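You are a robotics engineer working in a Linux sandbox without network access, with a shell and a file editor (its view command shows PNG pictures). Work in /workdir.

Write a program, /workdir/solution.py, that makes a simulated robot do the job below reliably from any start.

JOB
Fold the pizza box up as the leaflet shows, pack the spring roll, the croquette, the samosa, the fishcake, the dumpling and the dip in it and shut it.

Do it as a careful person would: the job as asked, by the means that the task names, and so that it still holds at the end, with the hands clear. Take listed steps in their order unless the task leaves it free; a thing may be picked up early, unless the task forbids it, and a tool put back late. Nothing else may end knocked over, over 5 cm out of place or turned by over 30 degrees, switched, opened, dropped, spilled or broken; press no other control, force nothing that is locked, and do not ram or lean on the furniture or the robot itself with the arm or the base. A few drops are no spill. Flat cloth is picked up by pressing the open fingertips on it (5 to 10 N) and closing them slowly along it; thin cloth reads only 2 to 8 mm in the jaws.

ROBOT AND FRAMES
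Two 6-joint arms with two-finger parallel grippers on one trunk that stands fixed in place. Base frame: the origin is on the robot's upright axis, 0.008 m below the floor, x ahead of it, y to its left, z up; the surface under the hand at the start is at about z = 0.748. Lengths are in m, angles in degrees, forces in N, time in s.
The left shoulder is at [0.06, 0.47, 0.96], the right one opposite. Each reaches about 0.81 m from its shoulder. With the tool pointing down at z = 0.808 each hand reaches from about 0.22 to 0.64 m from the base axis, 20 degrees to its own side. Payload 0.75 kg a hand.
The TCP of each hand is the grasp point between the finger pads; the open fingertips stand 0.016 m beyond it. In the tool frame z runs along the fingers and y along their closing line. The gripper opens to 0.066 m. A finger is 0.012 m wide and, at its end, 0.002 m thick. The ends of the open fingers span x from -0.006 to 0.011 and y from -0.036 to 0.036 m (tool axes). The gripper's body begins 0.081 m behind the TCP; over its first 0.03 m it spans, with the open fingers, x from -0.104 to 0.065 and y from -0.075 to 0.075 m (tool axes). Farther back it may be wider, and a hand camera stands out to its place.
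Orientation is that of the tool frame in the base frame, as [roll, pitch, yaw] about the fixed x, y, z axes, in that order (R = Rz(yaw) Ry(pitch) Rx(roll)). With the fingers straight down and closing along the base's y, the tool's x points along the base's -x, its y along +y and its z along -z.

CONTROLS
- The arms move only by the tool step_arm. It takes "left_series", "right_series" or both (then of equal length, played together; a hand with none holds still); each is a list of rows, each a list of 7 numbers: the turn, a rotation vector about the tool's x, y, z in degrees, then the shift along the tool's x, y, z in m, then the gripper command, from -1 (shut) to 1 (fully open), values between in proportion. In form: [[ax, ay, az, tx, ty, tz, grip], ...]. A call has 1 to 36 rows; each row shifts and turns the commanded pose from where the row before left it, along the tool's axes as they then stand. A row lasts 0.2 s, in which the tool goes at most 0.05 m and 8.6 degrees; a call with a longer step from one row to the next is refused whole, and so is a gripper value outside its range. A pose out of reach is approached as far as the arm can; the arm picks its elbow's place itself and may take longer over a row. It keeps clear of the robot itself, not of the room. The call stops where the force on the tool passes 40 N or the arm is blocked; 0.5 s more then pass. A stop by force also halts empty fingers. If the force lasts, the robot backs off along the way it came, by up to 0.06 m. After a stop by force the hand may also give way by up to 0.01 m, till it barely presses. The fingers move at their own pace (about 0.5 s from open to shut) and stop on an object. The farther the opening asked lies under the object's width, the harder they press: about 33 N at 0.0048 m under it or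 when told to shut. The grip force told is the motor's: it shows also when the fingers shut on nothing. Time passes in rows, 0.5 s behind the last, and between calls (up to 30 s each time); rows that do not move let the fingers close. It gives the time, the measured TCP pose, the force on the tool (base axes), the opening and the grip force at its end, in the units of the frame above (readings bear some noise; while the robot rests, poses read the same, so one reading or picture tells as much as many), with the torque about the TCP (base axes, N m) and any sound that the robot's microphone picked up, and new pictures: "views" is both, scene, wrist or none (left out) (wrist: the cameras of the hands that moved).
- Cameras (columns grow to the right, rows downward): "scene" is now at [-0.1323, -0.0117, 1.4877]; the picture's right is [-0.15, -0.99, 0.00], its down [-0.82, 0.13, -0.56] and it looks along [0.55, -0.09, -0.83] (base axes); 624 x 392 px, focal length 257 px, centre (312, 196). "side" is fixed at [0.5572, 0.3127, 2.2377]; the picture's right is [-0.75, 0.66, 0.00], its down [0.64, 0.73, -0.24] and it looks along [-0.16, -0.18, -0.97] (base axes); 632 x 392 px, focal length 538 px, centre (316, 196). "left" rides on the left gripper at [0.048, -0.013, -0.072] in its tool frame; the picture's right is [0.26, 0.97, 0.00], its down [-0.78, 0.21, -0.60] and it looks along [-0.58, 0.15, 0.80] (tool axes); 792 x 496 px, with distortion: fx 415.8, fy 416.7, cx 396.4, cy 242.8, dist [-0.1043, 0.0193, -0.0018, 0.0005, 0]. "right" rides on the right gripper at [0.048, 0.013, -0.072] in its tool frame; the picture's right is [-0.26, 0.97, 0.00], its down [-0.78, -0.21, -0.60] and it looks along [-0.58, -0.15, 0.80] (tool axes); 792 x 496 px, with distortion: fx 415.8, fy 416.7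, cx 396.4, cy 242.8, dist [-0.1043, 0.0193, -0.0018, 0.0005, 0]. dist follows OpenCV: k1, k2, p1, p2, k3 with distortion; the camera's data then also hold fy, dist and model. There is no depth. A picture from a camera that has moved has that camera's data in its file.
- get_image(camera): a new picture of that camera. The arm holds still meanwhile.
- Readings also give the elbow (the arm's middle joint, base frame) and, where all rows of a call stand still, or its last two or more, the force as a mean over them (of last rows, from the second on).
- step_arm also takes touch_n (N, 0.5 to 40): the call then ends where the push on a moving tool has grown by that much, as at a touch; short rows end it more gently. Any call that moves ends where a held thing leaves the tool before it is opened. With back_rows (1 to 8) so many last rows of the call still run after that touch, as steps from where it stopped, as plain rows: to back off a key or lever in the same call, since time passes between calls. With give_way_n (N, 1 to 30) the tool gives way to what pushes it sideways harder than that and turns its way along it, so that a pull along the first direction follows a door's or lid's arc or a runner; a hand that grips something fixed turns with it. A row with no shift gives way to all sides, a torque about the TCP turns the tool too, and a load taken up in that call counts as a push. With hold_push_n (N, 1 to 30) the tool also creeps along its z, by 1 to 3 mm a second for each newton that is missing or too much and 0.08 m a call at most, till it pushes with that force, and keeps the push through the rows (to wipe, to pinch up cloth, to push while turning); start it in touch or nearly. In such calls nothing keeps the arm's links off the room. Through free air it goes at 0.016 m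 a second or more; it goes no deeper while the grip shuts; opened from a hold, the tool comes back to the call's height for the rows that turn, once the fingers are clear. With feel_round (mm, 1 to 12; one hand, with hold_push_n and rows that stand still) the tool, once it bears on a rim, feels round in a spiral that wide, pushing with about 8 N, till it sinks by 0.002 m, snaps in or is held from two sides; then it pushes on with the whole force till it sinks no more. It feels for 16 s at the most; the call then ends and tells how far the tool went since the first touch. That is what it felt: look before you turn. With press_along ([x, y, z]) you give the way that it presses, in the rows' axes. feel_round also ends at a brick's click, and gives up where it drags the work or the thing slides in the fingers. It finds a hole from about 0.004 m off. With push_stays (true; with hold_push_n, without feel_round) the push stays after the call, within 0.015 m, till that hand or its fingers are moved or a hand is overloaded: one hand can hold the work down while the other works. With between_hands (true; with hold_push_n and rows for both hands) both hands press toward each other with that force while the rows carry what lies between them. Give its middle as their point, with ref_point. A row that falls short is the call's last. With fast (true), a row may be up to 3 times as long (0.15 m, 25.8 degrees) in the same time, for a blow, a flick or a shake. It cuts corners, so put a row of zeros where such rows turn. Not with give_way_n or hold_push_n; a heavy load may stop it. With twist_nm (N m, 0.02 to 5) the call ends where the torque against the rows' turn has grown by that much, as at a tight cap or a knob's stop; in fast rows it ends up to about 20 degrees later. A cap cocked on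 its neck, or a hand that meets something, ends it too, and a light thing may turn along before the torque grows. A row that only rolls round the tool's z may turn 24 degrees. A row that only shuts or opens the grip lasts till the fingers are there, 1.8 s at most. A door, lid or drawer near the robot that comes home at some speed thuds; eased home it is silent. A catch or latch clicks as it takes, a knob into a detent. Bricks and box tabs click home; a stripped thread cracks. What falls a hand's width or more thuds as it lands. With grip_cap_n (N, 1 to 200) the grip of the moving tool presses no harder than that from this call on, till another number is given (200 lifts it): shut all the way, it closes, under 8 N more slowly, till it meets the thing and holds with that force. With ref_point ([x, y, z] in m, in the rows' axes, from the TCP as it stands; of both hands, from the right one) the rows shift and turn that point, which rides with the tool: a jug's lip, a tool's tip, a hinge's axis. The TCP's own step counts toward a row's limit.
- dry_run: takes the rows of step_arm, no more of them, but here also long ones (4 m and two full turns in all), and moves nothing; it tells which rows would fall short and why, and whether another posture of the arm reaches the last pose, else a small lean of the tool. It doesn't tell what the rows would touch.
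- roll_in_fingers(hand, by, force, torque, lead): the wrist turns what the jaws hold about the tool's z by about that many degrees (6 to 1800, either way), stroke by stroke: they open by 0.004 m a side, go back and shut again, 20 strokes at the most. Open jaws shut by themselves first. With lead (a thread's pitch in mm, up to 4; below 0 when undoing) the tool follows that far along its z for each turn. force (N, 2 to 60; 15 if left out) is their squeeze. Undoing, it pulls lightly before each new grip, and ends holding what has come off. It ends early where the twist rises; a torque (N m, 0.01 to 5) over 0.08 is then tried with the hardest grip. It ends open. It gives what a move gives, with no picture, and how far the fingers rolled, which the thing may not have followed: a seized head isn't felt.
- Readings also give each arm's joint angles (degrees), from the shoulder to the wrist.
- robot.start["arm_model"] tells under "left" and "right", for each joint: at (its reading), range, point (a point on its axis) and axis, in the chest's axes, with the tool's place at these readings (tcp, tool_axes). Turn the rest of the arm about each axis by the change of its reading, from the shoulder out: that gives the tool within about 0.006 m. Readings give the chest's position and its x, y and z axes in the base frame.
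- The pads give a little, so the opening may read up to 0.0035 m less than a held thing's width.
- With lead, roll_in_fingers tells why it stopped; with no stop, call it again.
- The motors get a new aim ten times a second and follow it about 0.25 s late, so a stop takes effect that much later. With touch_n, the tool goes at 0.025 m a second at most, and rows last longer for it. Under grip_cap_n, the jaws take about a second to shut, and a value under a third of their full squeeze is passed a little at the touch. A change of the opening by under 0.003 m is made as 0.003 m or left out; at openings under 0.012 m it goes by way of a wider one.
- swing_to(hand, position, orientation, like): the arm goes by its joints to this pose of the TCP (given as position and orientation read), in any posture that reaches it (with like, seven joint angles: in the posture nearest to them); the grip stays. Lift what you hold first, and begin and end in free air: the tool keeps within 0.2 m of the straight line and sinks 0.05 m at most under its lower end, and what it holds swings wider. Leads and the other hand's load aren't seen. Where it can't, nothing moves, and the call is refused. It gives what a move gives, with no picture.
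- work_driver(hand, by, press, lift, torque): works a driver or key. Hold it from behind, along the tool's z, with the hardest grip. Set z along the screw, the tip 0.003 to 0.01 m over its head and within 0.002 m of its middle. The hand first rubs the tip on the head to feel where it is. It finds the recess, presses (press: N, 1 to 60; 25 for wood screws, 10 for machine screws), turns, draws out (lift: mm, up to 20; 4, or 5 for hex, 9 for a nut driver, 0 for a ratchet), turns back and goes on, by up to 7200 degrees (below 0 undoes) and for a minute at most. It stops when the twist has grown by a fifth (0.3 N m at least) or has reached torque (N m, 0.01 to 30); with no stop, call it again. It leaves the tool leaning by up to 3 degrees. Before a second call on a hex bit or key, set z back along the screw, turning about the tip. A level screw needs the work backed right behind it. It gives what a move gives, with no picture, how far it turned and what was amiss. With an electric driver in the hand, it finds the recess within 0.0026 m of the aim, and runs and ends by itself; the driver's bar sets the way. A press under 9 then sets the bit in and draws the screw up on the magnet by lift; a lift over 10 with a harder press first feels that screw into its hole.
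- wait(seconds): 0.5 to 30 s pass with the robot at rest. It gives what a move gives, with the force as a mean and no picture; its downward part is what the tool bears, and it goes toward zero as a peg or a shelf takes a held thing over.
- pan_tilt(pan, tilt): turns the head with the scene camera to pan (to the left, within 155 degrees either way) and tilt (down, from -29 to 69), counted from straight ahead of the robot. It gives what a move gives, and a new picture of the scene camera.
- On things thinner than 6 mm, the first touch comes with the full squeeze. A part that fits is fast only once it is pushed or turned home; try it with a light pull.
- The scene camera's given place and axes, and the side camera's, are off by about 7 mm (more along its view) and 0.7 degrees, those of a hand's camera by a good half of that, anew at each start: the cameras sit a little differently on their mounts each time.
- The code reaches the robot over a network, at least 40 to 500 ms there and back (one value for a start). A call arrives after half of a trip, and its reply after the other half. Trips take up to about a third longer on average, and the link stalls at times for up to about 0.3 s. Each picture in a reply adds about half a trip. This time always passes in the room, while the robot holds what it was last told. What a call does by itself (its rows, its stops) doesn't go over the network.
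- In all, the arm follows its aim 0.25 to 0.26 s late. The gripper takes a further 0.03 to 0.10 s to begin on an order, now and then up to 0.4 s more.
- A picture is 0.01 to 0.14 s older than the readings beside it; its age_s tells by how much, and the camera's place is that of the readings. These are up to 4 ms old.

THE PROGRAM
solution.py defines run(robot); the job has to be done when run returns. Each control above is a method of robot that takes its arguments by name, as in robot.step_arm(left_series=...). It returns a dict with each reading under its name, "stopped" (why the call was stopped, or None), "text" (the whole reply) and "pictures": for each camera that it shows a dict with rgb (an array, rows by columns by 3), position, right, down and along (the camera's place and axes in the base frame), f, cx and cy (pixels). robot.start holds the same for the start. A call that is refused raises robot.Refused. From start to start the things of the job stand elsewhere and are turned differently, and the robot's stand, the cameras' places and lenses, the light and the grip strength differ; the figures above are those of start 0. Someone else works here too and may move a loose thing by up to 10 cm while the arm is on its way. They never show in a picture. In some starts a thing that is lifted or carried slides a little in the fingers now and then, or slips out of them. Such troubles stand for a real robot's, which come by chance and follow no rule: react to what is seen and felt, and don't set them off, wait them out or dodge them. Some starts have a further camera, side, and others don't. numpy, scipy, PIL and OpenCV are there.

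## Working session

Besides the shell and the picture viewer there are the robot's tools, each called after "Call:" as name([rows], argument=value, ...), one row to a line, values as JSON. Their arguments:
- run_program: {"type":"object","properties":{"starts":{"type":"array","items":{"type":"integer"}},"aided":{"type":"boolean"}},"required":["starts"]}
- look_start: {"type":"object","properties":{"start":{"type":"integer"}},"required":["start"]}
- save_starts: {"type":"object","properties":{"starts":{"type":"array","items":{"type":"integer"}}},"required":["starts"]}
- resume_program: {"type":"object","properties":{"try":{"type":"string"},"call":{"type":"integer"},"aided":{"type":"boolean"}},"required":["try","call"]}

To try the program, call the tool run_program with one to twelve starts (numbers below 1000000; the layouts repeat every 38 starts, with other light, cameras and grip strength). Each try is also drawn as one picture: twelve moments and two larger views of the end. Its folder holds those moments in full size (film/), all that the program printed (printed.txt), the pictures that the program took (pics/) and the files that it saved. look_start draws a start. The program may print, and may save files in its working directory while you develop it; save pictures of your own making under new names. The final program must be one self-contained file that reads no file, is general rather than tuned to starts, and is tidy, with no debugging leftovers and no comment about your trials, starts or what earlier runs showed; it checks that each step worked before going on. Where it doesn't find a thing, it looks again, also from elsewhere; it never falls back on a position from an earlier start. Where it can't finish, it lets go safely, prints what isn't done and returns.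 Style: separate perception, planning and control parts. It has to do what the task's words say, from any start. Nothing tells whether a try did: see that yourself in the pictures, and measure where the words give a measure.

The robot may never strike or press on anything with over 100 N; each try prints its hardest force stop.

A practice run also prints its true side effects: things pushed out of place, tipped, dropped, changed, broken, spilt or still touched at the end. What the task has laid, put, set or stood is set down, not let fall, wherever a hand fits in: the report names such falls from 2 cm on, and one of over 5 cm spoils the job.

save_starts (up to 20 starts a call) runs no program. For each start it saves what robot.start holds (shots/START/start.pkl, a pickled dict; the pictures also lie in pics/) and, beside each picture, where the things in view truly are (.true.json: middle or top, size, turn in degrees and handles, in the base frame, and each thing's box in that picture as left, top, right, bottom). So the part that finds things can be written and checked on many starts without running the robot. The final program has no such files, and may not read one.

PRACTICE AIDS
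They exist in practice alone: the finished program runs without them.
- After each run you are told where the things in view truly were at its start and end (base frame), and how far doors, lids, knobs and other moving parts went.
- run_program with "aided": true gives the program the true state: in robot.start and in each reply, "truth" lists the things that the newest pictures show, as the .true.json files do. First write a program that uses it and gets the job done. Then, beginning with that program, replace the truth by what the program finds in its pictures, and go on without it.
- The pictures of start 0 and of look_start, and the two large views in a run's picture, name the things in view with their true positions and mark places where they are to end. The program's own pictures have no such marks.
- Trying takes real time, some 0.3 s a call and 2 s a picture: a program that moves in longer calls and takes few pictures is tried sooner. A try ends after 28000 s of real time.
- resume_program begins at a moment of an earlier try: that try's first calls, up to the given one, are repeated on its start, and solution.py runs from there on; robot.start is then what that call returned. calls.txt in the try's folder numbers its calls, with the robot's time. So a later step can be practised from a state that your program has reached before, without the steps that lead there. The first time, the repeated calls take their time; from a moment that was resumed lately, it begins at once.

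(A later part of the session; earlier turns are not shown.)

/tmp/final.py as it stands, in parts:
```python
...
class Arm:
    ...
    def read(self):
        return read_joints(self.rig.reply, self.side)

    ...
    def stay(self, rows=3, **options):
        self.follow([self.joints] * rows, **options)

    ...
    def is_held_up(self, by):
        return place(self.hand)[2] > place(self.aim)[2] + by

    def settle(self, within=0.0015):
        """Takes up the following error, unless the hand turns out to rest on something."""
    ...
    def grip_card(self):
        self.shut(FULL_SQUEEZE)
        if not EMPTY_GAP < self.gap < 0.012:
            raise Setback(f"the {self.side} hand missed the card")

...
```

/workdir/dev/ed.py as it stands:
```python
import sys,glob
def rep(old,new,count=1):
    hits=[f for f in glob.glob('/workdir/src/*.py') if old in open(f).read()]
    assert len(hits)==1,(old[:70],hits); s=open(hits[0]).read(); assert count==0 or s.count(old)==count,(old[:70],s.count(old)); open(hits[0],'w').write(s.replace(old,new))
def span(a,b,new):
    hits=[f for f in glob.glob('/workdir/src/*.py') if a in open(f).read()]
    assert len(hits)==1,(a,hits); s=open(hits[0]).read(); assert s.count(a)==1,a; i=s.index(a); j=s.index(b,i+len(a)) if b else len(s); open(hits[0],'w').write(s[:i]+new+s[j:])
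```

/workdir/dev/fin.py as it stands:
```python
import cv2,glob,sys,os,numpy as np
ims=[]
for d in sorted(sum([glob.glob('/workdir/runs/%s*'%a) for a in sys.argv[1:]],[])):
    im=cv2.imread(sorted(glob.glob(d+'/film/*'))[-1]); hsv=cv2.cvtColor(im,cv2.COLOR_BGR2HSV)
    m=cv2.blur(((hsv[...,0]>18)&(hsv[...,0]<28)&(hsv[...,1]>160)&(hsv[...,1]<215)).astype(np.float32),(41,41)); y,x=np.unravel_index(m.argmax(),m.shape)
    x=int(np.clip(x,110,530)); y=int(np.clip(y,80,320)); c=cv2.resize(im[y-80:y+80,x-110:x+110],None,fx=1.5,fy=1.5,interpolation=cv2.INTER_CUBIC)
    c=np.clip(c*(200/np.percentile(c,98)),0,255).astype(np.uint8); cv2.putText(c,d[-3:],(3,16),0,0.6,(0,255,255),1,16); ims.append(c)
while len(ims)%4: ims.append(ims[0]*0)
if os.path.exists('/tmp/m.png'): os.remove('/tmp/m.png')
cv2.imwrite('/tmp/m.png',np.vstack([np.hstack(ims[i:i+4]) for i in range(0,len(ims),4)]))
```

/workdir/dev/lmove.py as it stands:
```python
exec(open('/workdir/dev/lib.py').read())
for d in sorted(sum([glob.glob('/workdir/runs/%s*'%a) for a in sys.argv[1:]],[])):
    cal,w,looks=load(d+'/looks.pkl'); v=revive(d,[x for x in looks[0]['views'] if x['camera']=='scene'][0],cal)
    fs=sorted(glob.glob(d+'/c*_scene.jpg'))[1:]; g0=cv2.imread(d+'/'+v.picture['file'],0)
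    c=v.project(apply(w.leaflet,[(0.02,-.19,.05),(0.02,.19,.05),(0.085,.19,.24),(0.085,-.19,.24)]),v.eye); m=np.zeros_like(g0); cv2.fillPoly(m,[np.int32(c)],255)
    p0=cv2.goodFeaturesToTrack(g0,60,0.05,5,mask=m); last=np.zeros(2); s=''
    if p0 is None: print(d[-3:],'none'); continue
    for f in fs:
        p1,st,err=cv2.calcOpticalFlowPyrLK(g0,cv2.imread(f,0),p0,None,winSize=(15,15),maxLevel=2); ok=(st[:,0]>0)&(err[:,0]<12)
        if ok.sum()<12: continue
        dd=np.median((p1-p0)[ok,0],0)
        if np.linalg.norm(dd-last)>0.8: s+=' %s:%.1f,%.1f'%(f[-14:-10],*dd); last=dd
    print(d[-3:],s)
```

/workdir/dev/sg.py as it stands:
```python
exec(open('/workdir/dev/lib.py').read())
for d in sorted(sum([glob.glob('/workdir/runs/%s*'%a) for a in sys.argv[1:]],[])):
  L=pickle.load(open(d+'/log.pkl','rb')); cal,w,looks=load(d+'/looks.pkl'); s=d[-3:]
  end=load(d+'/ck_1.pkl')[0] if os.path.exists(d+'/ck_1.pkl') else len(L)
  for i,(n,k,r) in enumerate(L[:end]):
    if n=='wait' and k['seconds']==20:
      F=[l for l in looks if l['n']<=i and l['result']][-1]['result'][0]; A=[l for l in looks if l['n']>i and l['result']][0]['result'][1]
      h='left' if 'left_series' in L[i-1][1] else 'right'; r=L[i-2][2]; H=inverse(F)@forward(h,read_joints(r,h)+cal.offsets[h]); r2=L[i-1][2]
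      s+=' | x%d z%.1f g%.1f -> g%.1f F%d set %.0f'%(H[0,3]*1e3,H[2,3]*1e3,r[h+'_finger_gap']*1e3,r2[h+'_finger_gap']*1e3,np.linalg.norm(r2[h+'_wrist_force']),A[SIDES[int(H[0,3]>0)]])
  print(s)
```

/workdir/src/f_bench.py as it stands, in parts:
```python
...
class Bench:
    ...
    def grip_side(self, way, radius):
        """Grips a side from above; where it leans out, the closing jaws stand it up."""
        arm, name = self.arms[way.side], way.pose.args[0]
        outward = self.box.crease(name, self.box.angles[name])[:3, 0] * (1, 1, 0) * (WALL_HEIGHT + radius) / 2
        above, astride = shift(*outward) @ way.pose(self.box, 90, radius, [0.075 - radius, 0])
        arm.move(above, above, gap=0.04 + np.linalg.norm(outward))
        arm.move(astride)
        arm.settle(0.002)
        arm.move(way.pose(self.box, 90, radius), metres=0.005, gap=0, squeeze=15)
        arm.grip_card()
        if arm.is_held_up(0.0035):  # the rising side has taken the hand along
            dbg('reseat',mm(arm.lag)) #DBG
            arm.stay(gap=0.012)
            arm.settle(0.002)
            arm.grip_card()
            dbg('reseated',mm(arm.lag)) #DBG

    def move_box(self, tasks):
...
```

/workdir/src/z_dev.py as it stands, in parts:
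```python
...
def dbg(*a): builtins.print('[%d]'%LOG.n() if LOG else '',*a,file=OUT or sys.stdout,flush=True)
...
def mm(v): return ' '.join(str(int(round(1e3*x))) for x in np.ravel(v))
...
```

```bash
cd /workdir && python3 dev/cl.py 100_342 288 306; cat dev/cl.py; sed -n 295,305p runs/100_start342/calls.txt | cut -c1-300
```

```text
290 l 3 151,-2,76.3|85,-2,76.3 F6,-3,-2 g66.0/66 f0 
295 l 2 155,1,73.4|94,1,73.3 F-5,3,1 g61.0/61 f0 
296 l 3 152,2,16.0|91,3,15.9 F0,0,2 g61.0/61 f0 
297 l 1 155,-0,19.1|94,-0,19.0 F-2,1,0 g61.0/61 f0 
298 l 5 108,-4,24.2|96,-4,24.1 F2,-1,1 g12.0/0 f9 
299 l 4 100,-8,28.4|97,-8,28.4 F0,0,5 g2.8/0 f22 
300 l 3 108,-7,28.2|96,-7,28.0 F0,-1,1 g12.0/12 f0 
301 l 1 113,-3,20.6|97,-3,20.5 F-1,0,14 g16.4/12 f10 
302 l 1 113,-3,20.6|97,-3,20.5 F6,-2,12 g16.4/12 f14 
303 l 1 113,-3,20.8|97,-3,20.6 F8,-3,12 g16.4/12 f13 
304 l 1 112,-1,21.1|96,-1,21.0 F7,-2,13 g16.0/12 f13 
305 l 4 112,-1,21.1|96,-1,21.0 F7,-2,13 g16.0/0 f21 
306 l 3 112,10,8.4|76,11,9.2 F1,0,1 g35.8/36 f0 
exec(open('/workdir/dev/lib.py').read())
d=rundir(sys.argv[1]); L=pickle.load(open(d+'/log.pkl','rb')); cal,w,looks=load(d+'/looks.pkl'); n0=load(d+'/ck_end.pkl')[0]-len(L)+1; a,b=int(sys.argv[2]),int(sys.argv[3])
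for i in range(a,min(b+1,n0+len(L))):
    n,k,r=L[i-n0]
    if n!='step_arm': continue
    F=([l['result'][0] for l in looks if l['n']<=i and l['result']] or [w.box.frame])[-1]
    for h in HANDS:
        if h+'_series' in k:
            R=np.array(k[h+'_series']); q=read_joints(r,h); H=inverse(F)@forward(h,q+cal.offsets[h]); g=r[h+'_finger_gap']; T=apply(H,[(0,g/2,0),(0,-g/2,0)])*1e3
            print(i,h[0],len(R),'%.0f,%.0f,%.1f|%.0f,%.0f,%.1f'%tuple(T.ravel()),'F%d,%d,%d'%tuple(r[h+'_wrist_force']),'g%.1f/%.0f f%.0f'%(g*1e3,(R[-1,6]+1)*33,r[h+'_finger_force']),*(q.round().astype(int) if i==a or len(sys.argv)>4 else ()),(r['stopped'] or '')[:40])
295 570.4 s step_arm
296 571.7 s step_arm
297 572.7 s step_arm
298 574.8 s step_arm
299 576.4 s step_arm
300 578.0 s step_arm
301 579.0 s step_arm
302 580.0 s step_arm
303 580.9 s step_arm
304 581.9 s step_arm
305 583.5 s step_arm
```

```bash
cd /workdir && cat src/g_fold.py src/y_run.py
```

```text
# ===========================================================================
# Control: folding the tray
# ===========================================================================

def attempts(is_done, complaint, count=3):
    """Counts off attempts till the work is done."""
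    for attempt in range(count):
        if is_done():
            return
        yield attempt
    if not is_done():
        raise Setback(complaint)


def bends(bench, name, wanted):
    """Counts off attempts till a crease keeps the wanted angle; after repeated ones a little less will do."""
    for allowance in 0, 0, 3:
        if bench.box.angles[name] > wanted - allowance:
            return
        yield allowance
    if bench.box.angles[name] < wanted - 10:
        raise Setback(f"the {name} does not stay folded")


def pry_once(bench, way):
    """One fingertip pins the card by the crease; the other presses on the panel's edge and lifts it as the hand leans."""
    arm, name = bench.arms[way.side], way.pose.args[0]
    angle, crease = bench.box.angles[name], Box(bench.box.frame).crease(name, 0)
    span = PANELS[name].width * np.cos(np.radians(angle)) + CARD / 2 * np.sin(np.radians(angle))
    inside = min(0.062 - span, 0.015 if angle < 20 else FULL_GAP)
    pose, pin = partial(way.pose, bench.box), arm.finger_toward(-crease[:3, 0])
    leans = np.arange(24, 40, 2)
    ease = bench.planner.ease(way.side, pose(inside, -PRESS_DEPTH, leans, 0.056), FULL_GAP, bench.planner.things())
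    squeeze, push = (7, -12 * Z) if name in EARS else (14, -17 * Z - 3 * crease[:3, 0])
    push *= max(0.85 ** arm.stops, 0.6)  # an arm that has run into its force limit presses less

    def lean_to(lean, width, **options):
        """As the panel rises the card slips under the pin, so the hand goes out to meet the crease."""
        slip = np.interp(lean, (12, 32), (0, 0.012 * (name in SIDES)))
        arm.move(*[pose(inside - slip, arm.fingertip(pin)[2] - crease[2, 3], lean, width)] * 3, degrees=2.5, finger=pin, **options)

    bench.doubt = {name: (max(angle - 15, 0), angle + 50)}
    lean = -5.5 if angle < 12 else -1
    arm.move(pose(inside, 0.05, lean, FULL_GAP), pose(inside, 0.0135, lean, FULL_GAP), gap=FULL_GAP)
    arm.settle()
    if angle < 12:  # the outer fingertip has to lie as low as it can, so it feels for the table first
        arm.move(pose(inside, 0.005, lean, FULL_GAP), metres=0.005)
        arm.stay(push=-6 * Z, finger=-pin)
        table, lean = arm.fingertip(-pin)[2], 0
        arm.move(*[pose(inside, table + CARD - crease[2, 3], lean, FULL_GAP)] * 3, degrees=3, push=push, finger=pin)
        for wanted in 0.0012, -0.0003:
            lean -= np.degrees((arm.fingertip(-pin)[2] - table - wanted) / FULL_GAP)
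            lean_to(lean, FULL_GAP)
    else:
        arm.move(pose(inside, CARD / 2, lean, FULL_GAP), metres=0.005)
        arm.press(push, pin)
    lean_to(lean, FULL_GAP - 0.005, gap=FULL_GAP - 0.016, squeeze=squeeze)
    st=lambda:'[%d g%.1f f%.0f F%d]'%(lean,arm.gap*1e3,bench.rig.reply[arm.side+'_finger_force'],bench.rig.reply[arm.side+'_wrist_force'][2]) #DBG
    s=st() #DBG
    for lean in np.linspace(lean, max(leans[ease > 0], default=22), 6)[1:]:
        lean_to(lean, arm.gap - 0.001, gap=max(arm.gap - 0.01, inside + 0.014), squeeze=squeeze,
                push=push * np.interp(lean, (13, 30), (1, 0.65)))
        s+=st() #DBG
    bench.rig.wait(10)
    dbg(s); snap(arm.side) #DBG
    lean_to(lean, arm.gap, push=-5 * Z)
    lean_to(lean, FULL_GAP, gap=FULL_GAP)
    arm.move(*[shift(z=0.004) @ arm.aim] * 2, push=0)
    arm.move(pose(inside, 0.06, 0, FULL_GAP), bench.box.frame @ way.keys[0])
    bench.look(arm)


def pry_up(bench, side):
    """Lifts a side off the table; each time its crease keeps a little more of the bend."""
    for _ in attempts(lambda: side in standing_sides(bench.box), f"the {side} would not come up", 10):
        ear = max(carried_by([side]) - {side}, key=bench.box.angles.get)
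        if bench.box.angles[side] > 7:
            task = pry_task(side)
        else:
            task = ear_root_task(ear) if bench.box.angles[ear] > 12 else ear_lift_task(side)
        pry_once(bench, bench.get_ready(task)[0])


def overfold(arm, pose, start, top, seconds):
    """Card springs back, so a crease is held well beyond square for a while."""
    arm.move(*pose(np.linspace(start, top, int((top - start) / 6) + 2)), degrees=8)
    if arm.gap < EMPTY_GAP:
        raise Setback("the card slipped out of the jaws")
    arm.rig.wait(seconds)
    snap(arm.side,'scene',OTHER[arm.side]) #DBG
    arm.move(*pose(np.linspace(top, 93, 10)), degrees=8)
    arm.let_go(0.03)
    arm.back_off(0.045)


def fold_sides(bench):
    for name in bench.planner.sides_in_order():
        for _ in bends(bench, name, 80.5):
            pry_up(bench, name)
            way, = bench.get_ready(side_fold_task(name))
            arm = bench.arms[way.side]
            bench.doubt = {name: (20, 110)}
            bench.grip_side(way, SIDE_GRIP)
            overfold(arm, partial(way.pose, bench.box, radius=SIDE_GRIP), 90, OVERFOLD[name], 20)
            bench.expect(dict.fromkeys(carried_by([name]), 0) | {name: 85})
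            bench.look(arm)


def twist(bench, way, name, box, seconds):
    """Grips an upright panel from above and turns it about its crease, which then lies as in the given box."""
    arm, angle = bench.arms[way.side], bench.box.angles[name]
    aside = shift(*place(way.pose(bench.box, angle)) - place(way.pose(box, angle)))
    arm.move(*aside @ way.pose(box, angle, back=[0.04, 0]), gap=way.gap)
    arm.settle()
    arm.grip_card()
    overfold(arm, partial(way.pose, box), angle, OVERFOLD[name], seconds)
    bench.expect({name: 90})
    bench.look(arm)


def fold_ears(bench):
    for name in EARS:
        side = PANELS[name].parent
        for _ in bends(bench, name, 84 if "back" in name else 75):
            way, _ = bench.get_ready(ear_task(name, *rounded_angles(bench.box, [name])))
            bench.doubt = {side: (74, 96), name: (0, 130)}
            twist(bench, way, name, bench.box.folded({side: 90}), 20)


def roll_front_over(bench, wedge):
    """Shut fingers lift the front; opened, one curls it over the ears while the other stands the wall up."""
    arm, pose = bench.arms[wedge.side], partial(wedge.pose, bench.box)
    bench.slip_under(arm, pose([-0.222, -0.207], 0.005, [32, 38]), 0.4, -3.2)
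    snap('right') #DBG
    arm.move(*pose([-0.192, -0.175, -0.15], [0.022, 0.043, 0.063], 40), metres=0.008)
    snap('right') #DBG
    arm.move(pose(-0.15, 0.063, 43, -0.026), gap=0.052, metres=0.012)
    arm.move(*pose([-0.119, -0.092, -0.071, -0.069], [0.075, 0.076, 0.069, 0.049], 43, -0.026), metres=0.006)
    snap('right') #DBG
    curl = inverse(bench.box.frame) @ arm.aim
    bench.expect({"front wall": 90, "wall top": 68, "inner wall": 12})
    bench.release_hold()
    bench.glance(bench.arms[OTHER[wedge.side]])
    if not is_near(bench.box.frame @ curl, arm.aim, 0.008):
        arm.move(bench.box.frame @ curl, metres=0.004)
        bench.glance(bench.arms[OTHER[wedge.side]])


def pinch_front(bench, pinch):
    """The hand pinches the inner wall ever lower against the front wall, and so also feels where that stands."""
    arm, helper, box = bench.arms[pinch.side], bench.arms[OTHER[pinch.side]], bench.box

    def astride(gap, z, lean=0):
        return pinch.pose(box, -HALF_LENGTH - 0.002, z, lean, gap / 2)

    def sink_to(pose, **options):
        arm.move(*[pose] * 3, metres=0.008, finger=0, **options)
        snap('left') #DBG
        if arm.is_held_up(0.009):
            raise Setback("the fingers do not get down beside the front wall")

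    bench.travel(arm, box.frame @ pinch.keys[0], pinch.gap)
    arm.settle()
    arm.move(pinch.pose(box, WALL_TOP_EDGE, 0.052, 0), metres=0.008)
    sink_to(pinch.pose(box, WALL_TOP_EDGE, 0.036, 0), push=-6 * Z)
    for gap, z in (0.04, 0.034), (0.035, 0.025), (0.031, 0.014), (0.029, 0.007), (0.022, 0.007):
        sink_to(astride(gap, z), gap=gap, squeeze=FULL_SQUEEZE if z < 0.01 else 15, push=-5 * Z * (z > 0.02))
    helper.back_off(0.09)
    for _ in attempts(lambda: arm.gap < 0.0093, "the inner wall does not come up to the front wall", 6):
        # Rocking lets the inner wall rise as its tabs scrape over the floor.
        arm.move(astride(0.016, 0.009, 6), *[astride(0.011, 0.009)] * 4, degrees=1.5, gap=0)
        snap('left') #DBG
    thickness = arm.gap
    if thickness < 2 * CARD:
        raise Setback("the inner wall slipped out of the jaws")
    # Stroke by stroke the fingers work the inner wall down, so that the tabs sink into their slots.
    for _ in range(5):
        if not bench.rig.clicks:
            arm.stay(gap=thickness + 0.003, push=0)
            arm.move(*[astride(0.011, 0.01, 4)] * 2)
            arm.stay(4, gap=0)
            arm.move(astride(0.011, 0.01, -4), degrees=1.5, push=-12 * Z)
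            arm.stay(6, gap=thickness - 0.0005)
            snap('left') #DBG
    bench.expect(dict.fromkeys(FRONT, 90))
    bench.rest(helper)
    _, face, _ = apply(inverse(box.frame), arm.fingertip(arm.finger_toward(-box.frame[:3, 1])))[0]
    bench.world.update_box(bench.box.placed(box.frame @ shift(y=face + HALF_LENGTH + 0.001)))
    arm.let_go(FULL_GAP)
    arm.move(pinch.pose(bench.box, -0.085, 0.1, 0), metres=0.012)
    snap('left') #DBG


def press_tabs_in(bench, way):
    arm, pose = bench.arms[way.side], partial(way.pose, bench.box, lean=0)
    bench.travel(arm, bench.box.frame @ way.keys[0], 0)
    for aside, newtons in (0, 20), (0.003, 24), (-0.003, 24):
        arm.move(pose(WALL_TOP_EDGE + aside, 0.061))
        arm.settle()
        arm.move(pose(WALL_TOP_EDGE + aside, 0.054), metres=0.004)
        arm.press(-12 * Z)
        arm.stay(5, push=-newtons * Z)
        snap('left') #DBG
        arm.stay(4, push=0)
        arm.move(pose(WALL_TOP_EDGE + aside, 0.085))
        if bench.rig.clicks:
            return


def fold_front(bench):
    """The front is locked once its tabs have been heard to click."""
    for _ in attempts(lambda: bench.rig.clicks, "the tabs of the front wall do not click in"):
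        wedge, _, pinch, press = bench.get_ready(front_task())
        bench.doubt = dict.fromkeys(FRONT, (0, 90))
        roll_front_over(bench, wedge)
        pinch_front(bench, pinch)
        if not bench.rig.clicks:
            bench.look(bench.arms[pinch.side])
        if bench.box.angles["front wall"] > 75:
            bench.doubt = dict.fromkeys(FRONT, (0, 90))
            press_tabs_in(bench, press)
        if not bench.rig.clicks:
            bench.stand_back(bench.arms[pinch.side])
    bench.expect(dict.fromkeys(SIDES + EARS[:2] + FRONT, 90))
    bench.doubt = {}


# ===========================================================================
# Control: the whole job
# ===========================================================================

STEPS = [("find the things", Bench.survey), ("fold the sides up", fold_sides), ("fold the ears in", fold_ears),
         ("roll the front wall over", fold_front), ("raise the back wall", raise_back_wall),
         ("fold the wings in", fold_wings), ("fold the lid flap in", fold_flap),
         ("bring the box to the board", bring_box_near),
         *[(f"pack the {name}", partial(pack, name=name)) for name in FOODS], ("shut the box", shut_box)]


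def see_through(bench, text, step):
    """Does a step; after a setback the hands let go, look again and try anew. Tells whether the step got done."""
    for looker in None, *HANDS, *HANDS, "left":
        try:
            if step is Bench.survey:
                bench.rest_arms()
            elif looker:
                bench.stand_back(bench.arms[looker])
            step(bench)
            return True
        except (Setback, ValueError) as setback:
            print(f"Trying to {text}: {setback}")
            exc(setback) #DBG
            bench.let_go()
    return False


def run(robot):
    bench = Bench(robot)
    steps = list(STEPS)
    while steps and see_through(bench, *steps[0]):
        steps.pop(0)
    with suppress(Setback):
        bench.rest_arms()
    print("Not done: " + "; ".join(text for text, _ in steps) if steps else "The box is folded, packed and shut.")
```

```bash
cd /workdir && python3 dev/sg.py 100; echo; python3 dev/sg.py 095; python3 dev/lmove.py 100; rm -f /tmp/m.png; python3 dev/fin.py 100
```

```text
342
343 | x95 z17.3 g3.1 -> g2.0 F13 set 83 | x-97 z21.0 g2.0 -> g2.0 F6 set 82
344 | x-95 z21.9 g2.0 -> g2.0 F10 set 81 | x101 z20.1 g6.4 -> g2.3 F15 set 84
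345 | x-97 z24.3 g2.9 -> g2.4 F10 set 81 | x101 z20.4 g4.1 -> g2.2 F3 set 83
346 | x100 z24.0 g10.1 -> g10.6 F36 set 85 | x-98 z23.9 g2.2 -> g2.2 F9 set 83
347 | x100 z19.7 g4.3 -> g2.5 F4 set 82 | x-92 z20.8 g4.3 -> g2.5 F7 set 83
353 | x-94 z20.6 g4.8 -> g5.3 F8 set 78 | x-101 z17.8 g2.4 -> g2.9 F7 set 82 | x-99 z19.4 g2.2 -> g2.2 F9 set 82
358 | x100 z19.9 g2.3 -> g2.3 F13 set 83 | x-96 z21.7 g4.6 -> g2.3 F7 set 85
359 | x95 z20.5 g2.0 -> g2.2 F16 set 85 | x-94 z22.1 g2.0 -> g2.0 F7 set 81
360 | x101 z20.1 g1.9 -> g2.5 F4 set 84 | x-95 z21.5 g4.7 -> g2.2 F5 set 81
361 | x100 z23.8 g10.5 -> g2.4 F11 set 84
379 | x101 z19.3 g3.9 -> g2.3 F3 set 84 | x-100 z21.1 g2.1 -> g2.6 F8 set 80 | x-98 z18.0 g1.8 -> g2.1 F8 set 80

310 | x-98 z20.9 g1.9 -> g2.3 F7 set 82 | x105 z29.4 g1.9 -> g2.3 F12 set 84
311 | x102 z25.1 g2.0 -> g2.0 F12 set 84 | x-91 z25.6 g2.0 -> g2.0 F10 set 82
312 | x-94 z22.3 g2.0 -> g2.2 F9 set 82 | x104 z28.2 g2.0 -> g2.5 F11 set 83
313 | x100 z25.3 g2.0 -> g2.3 F12 set 83 | x-94 z22.0 g2.0 -> g2.0 F8 set 85
314 | x102 z22.0 g3.3 -> g2.4 F8 set 84 | x-93 z23.4 g2.1 -> g2.1 F8 set 82
316 | x-96 z21.2 g2.0 -> g2.0 F8 set 81 | x102 z27.7 g2.0 -> g2.2 F9 set 85
317 | x-96 z20.0 g3.4 -> g2.4 F9 set 81 | x100 z31.9 g8.5 -> g18.5 F22 set 63 | x101 z21.6 g3.7 -> g2.4 F12 set 83
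318 | x-93 z23.7 g2.0 -> g2.0 F7 set 81 | x106 z31.1 g2.0 -> g2.3 F8 set 85
324 | x-95 z20.9 g1.8 -> g2.1 F6 set 83 | x103 z26.0 g1.8 -> g2.1 F15 set 84
325 | x101 z27.3 g7.2 -> g2.9 F10 set 85 | x-96 z21.5 g2.0 -> g2.0 F6 set 81
329 | x101 z28.7 g2.2 -> g15.8 F30 set 79 | x-93 z22.3 g1.9 -> g2.0 F7 set 84
331 | x95 z30.4 g3.1 -> g2.4 F19 set 84 | x-94 z23.1 g2.0 -> g2.0 F6 set 82
342 
343  0365:-0.9,0.1
344 
345 
346 
347 
353 
358 
359 
360 
361 
379 
```

View /tmp/m.png

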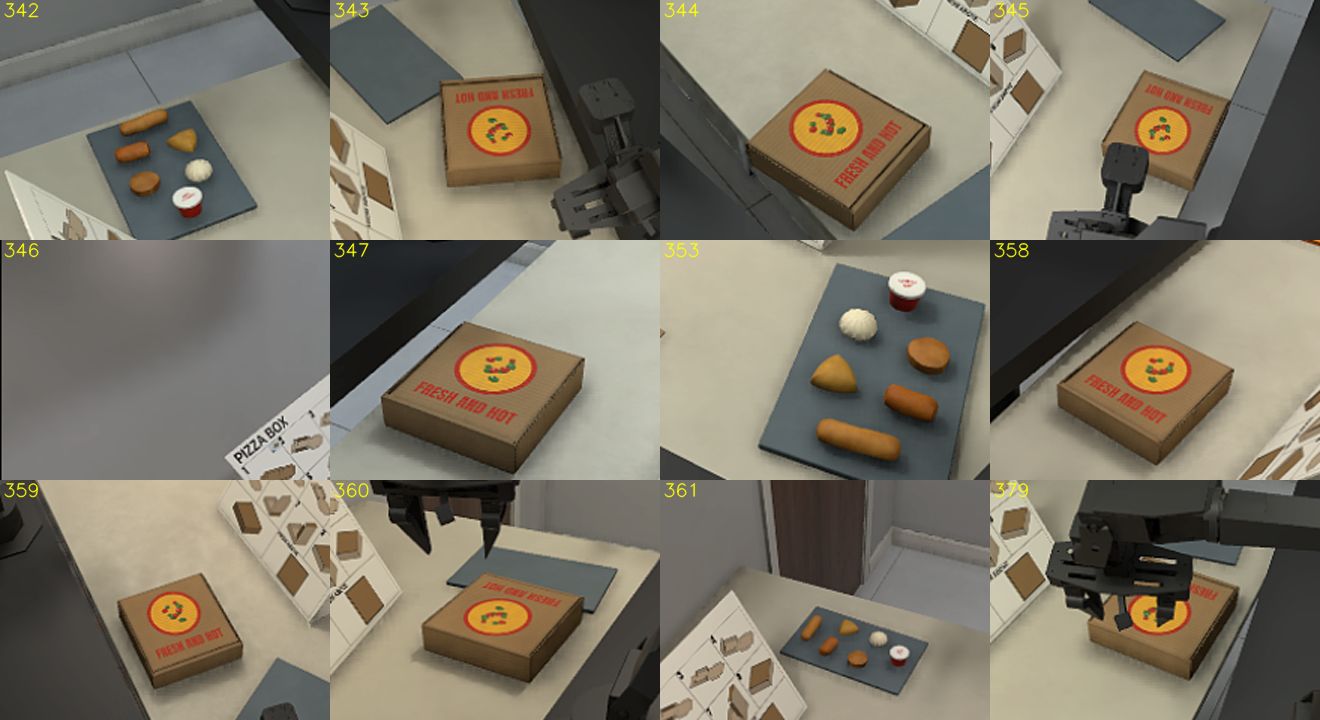

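```bash
cd /workdir && python3 - <<'E'
exec(open('dev/ed.py').read())
rep('''        if arm.is_held_up(0.0035):  # the rising side has taken the hand along
            dbg('reseat',mm(arm.lag)) #DBG
            arm.stay(gap=0.012)
            arm.settle(0.002)
            arm.grip_card()
            dbg('reseated',mm(arm.lag)) #DBG
''','')
E
grep -h "Trying to" runs/09[0-5]_*/printed.txt | sed 's/at row.*//; s/[0-9.]\+/N/g' | cut -c1-110 | sort | uniq -c | sort -rn; for d in runs/095_* runs/100_*; do echo $d $(grep -c "Trying to fold the sides.*arm was" $d/printed.txt); done
```

```text
     13 Trying to fold the sides up: the left arm was stopped in row N (left hand): the force on the tool passed its l
      6 Trying to roll the front wall over: the fingers do not get down beside the front wall
      5 Trying to fold the sides up: the box was not seen clearly
      2 Trying to fold the sides up: a pose is out of the left arm's reach
      2 Trying to find the things: the leaflet was not found
      1 Trying to shut the box: the left arm has no free route
runs/095_start310 0
runs/095_start311 1
runs/095_start312 0
runs/095_start313 0
runs/095_start314 2
runs/095_start316 0
runs/095_start317 0
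runs/095_start318 1
runs/095_start324 1
runs/095_start325 0
runs/095_start329 2
runs/095_start331 1
runs/100_start342 0
runs/100_start343 0
runs/100_start344 1
runs/100_start345 0
runs/100_start346 0
runs/100_start347 0
runs/100_start353 1
runs/100_start358 0
runs/100_start359 0
runs/100_start360 1
runs/100_start361 2
runs/100_start379 0
```

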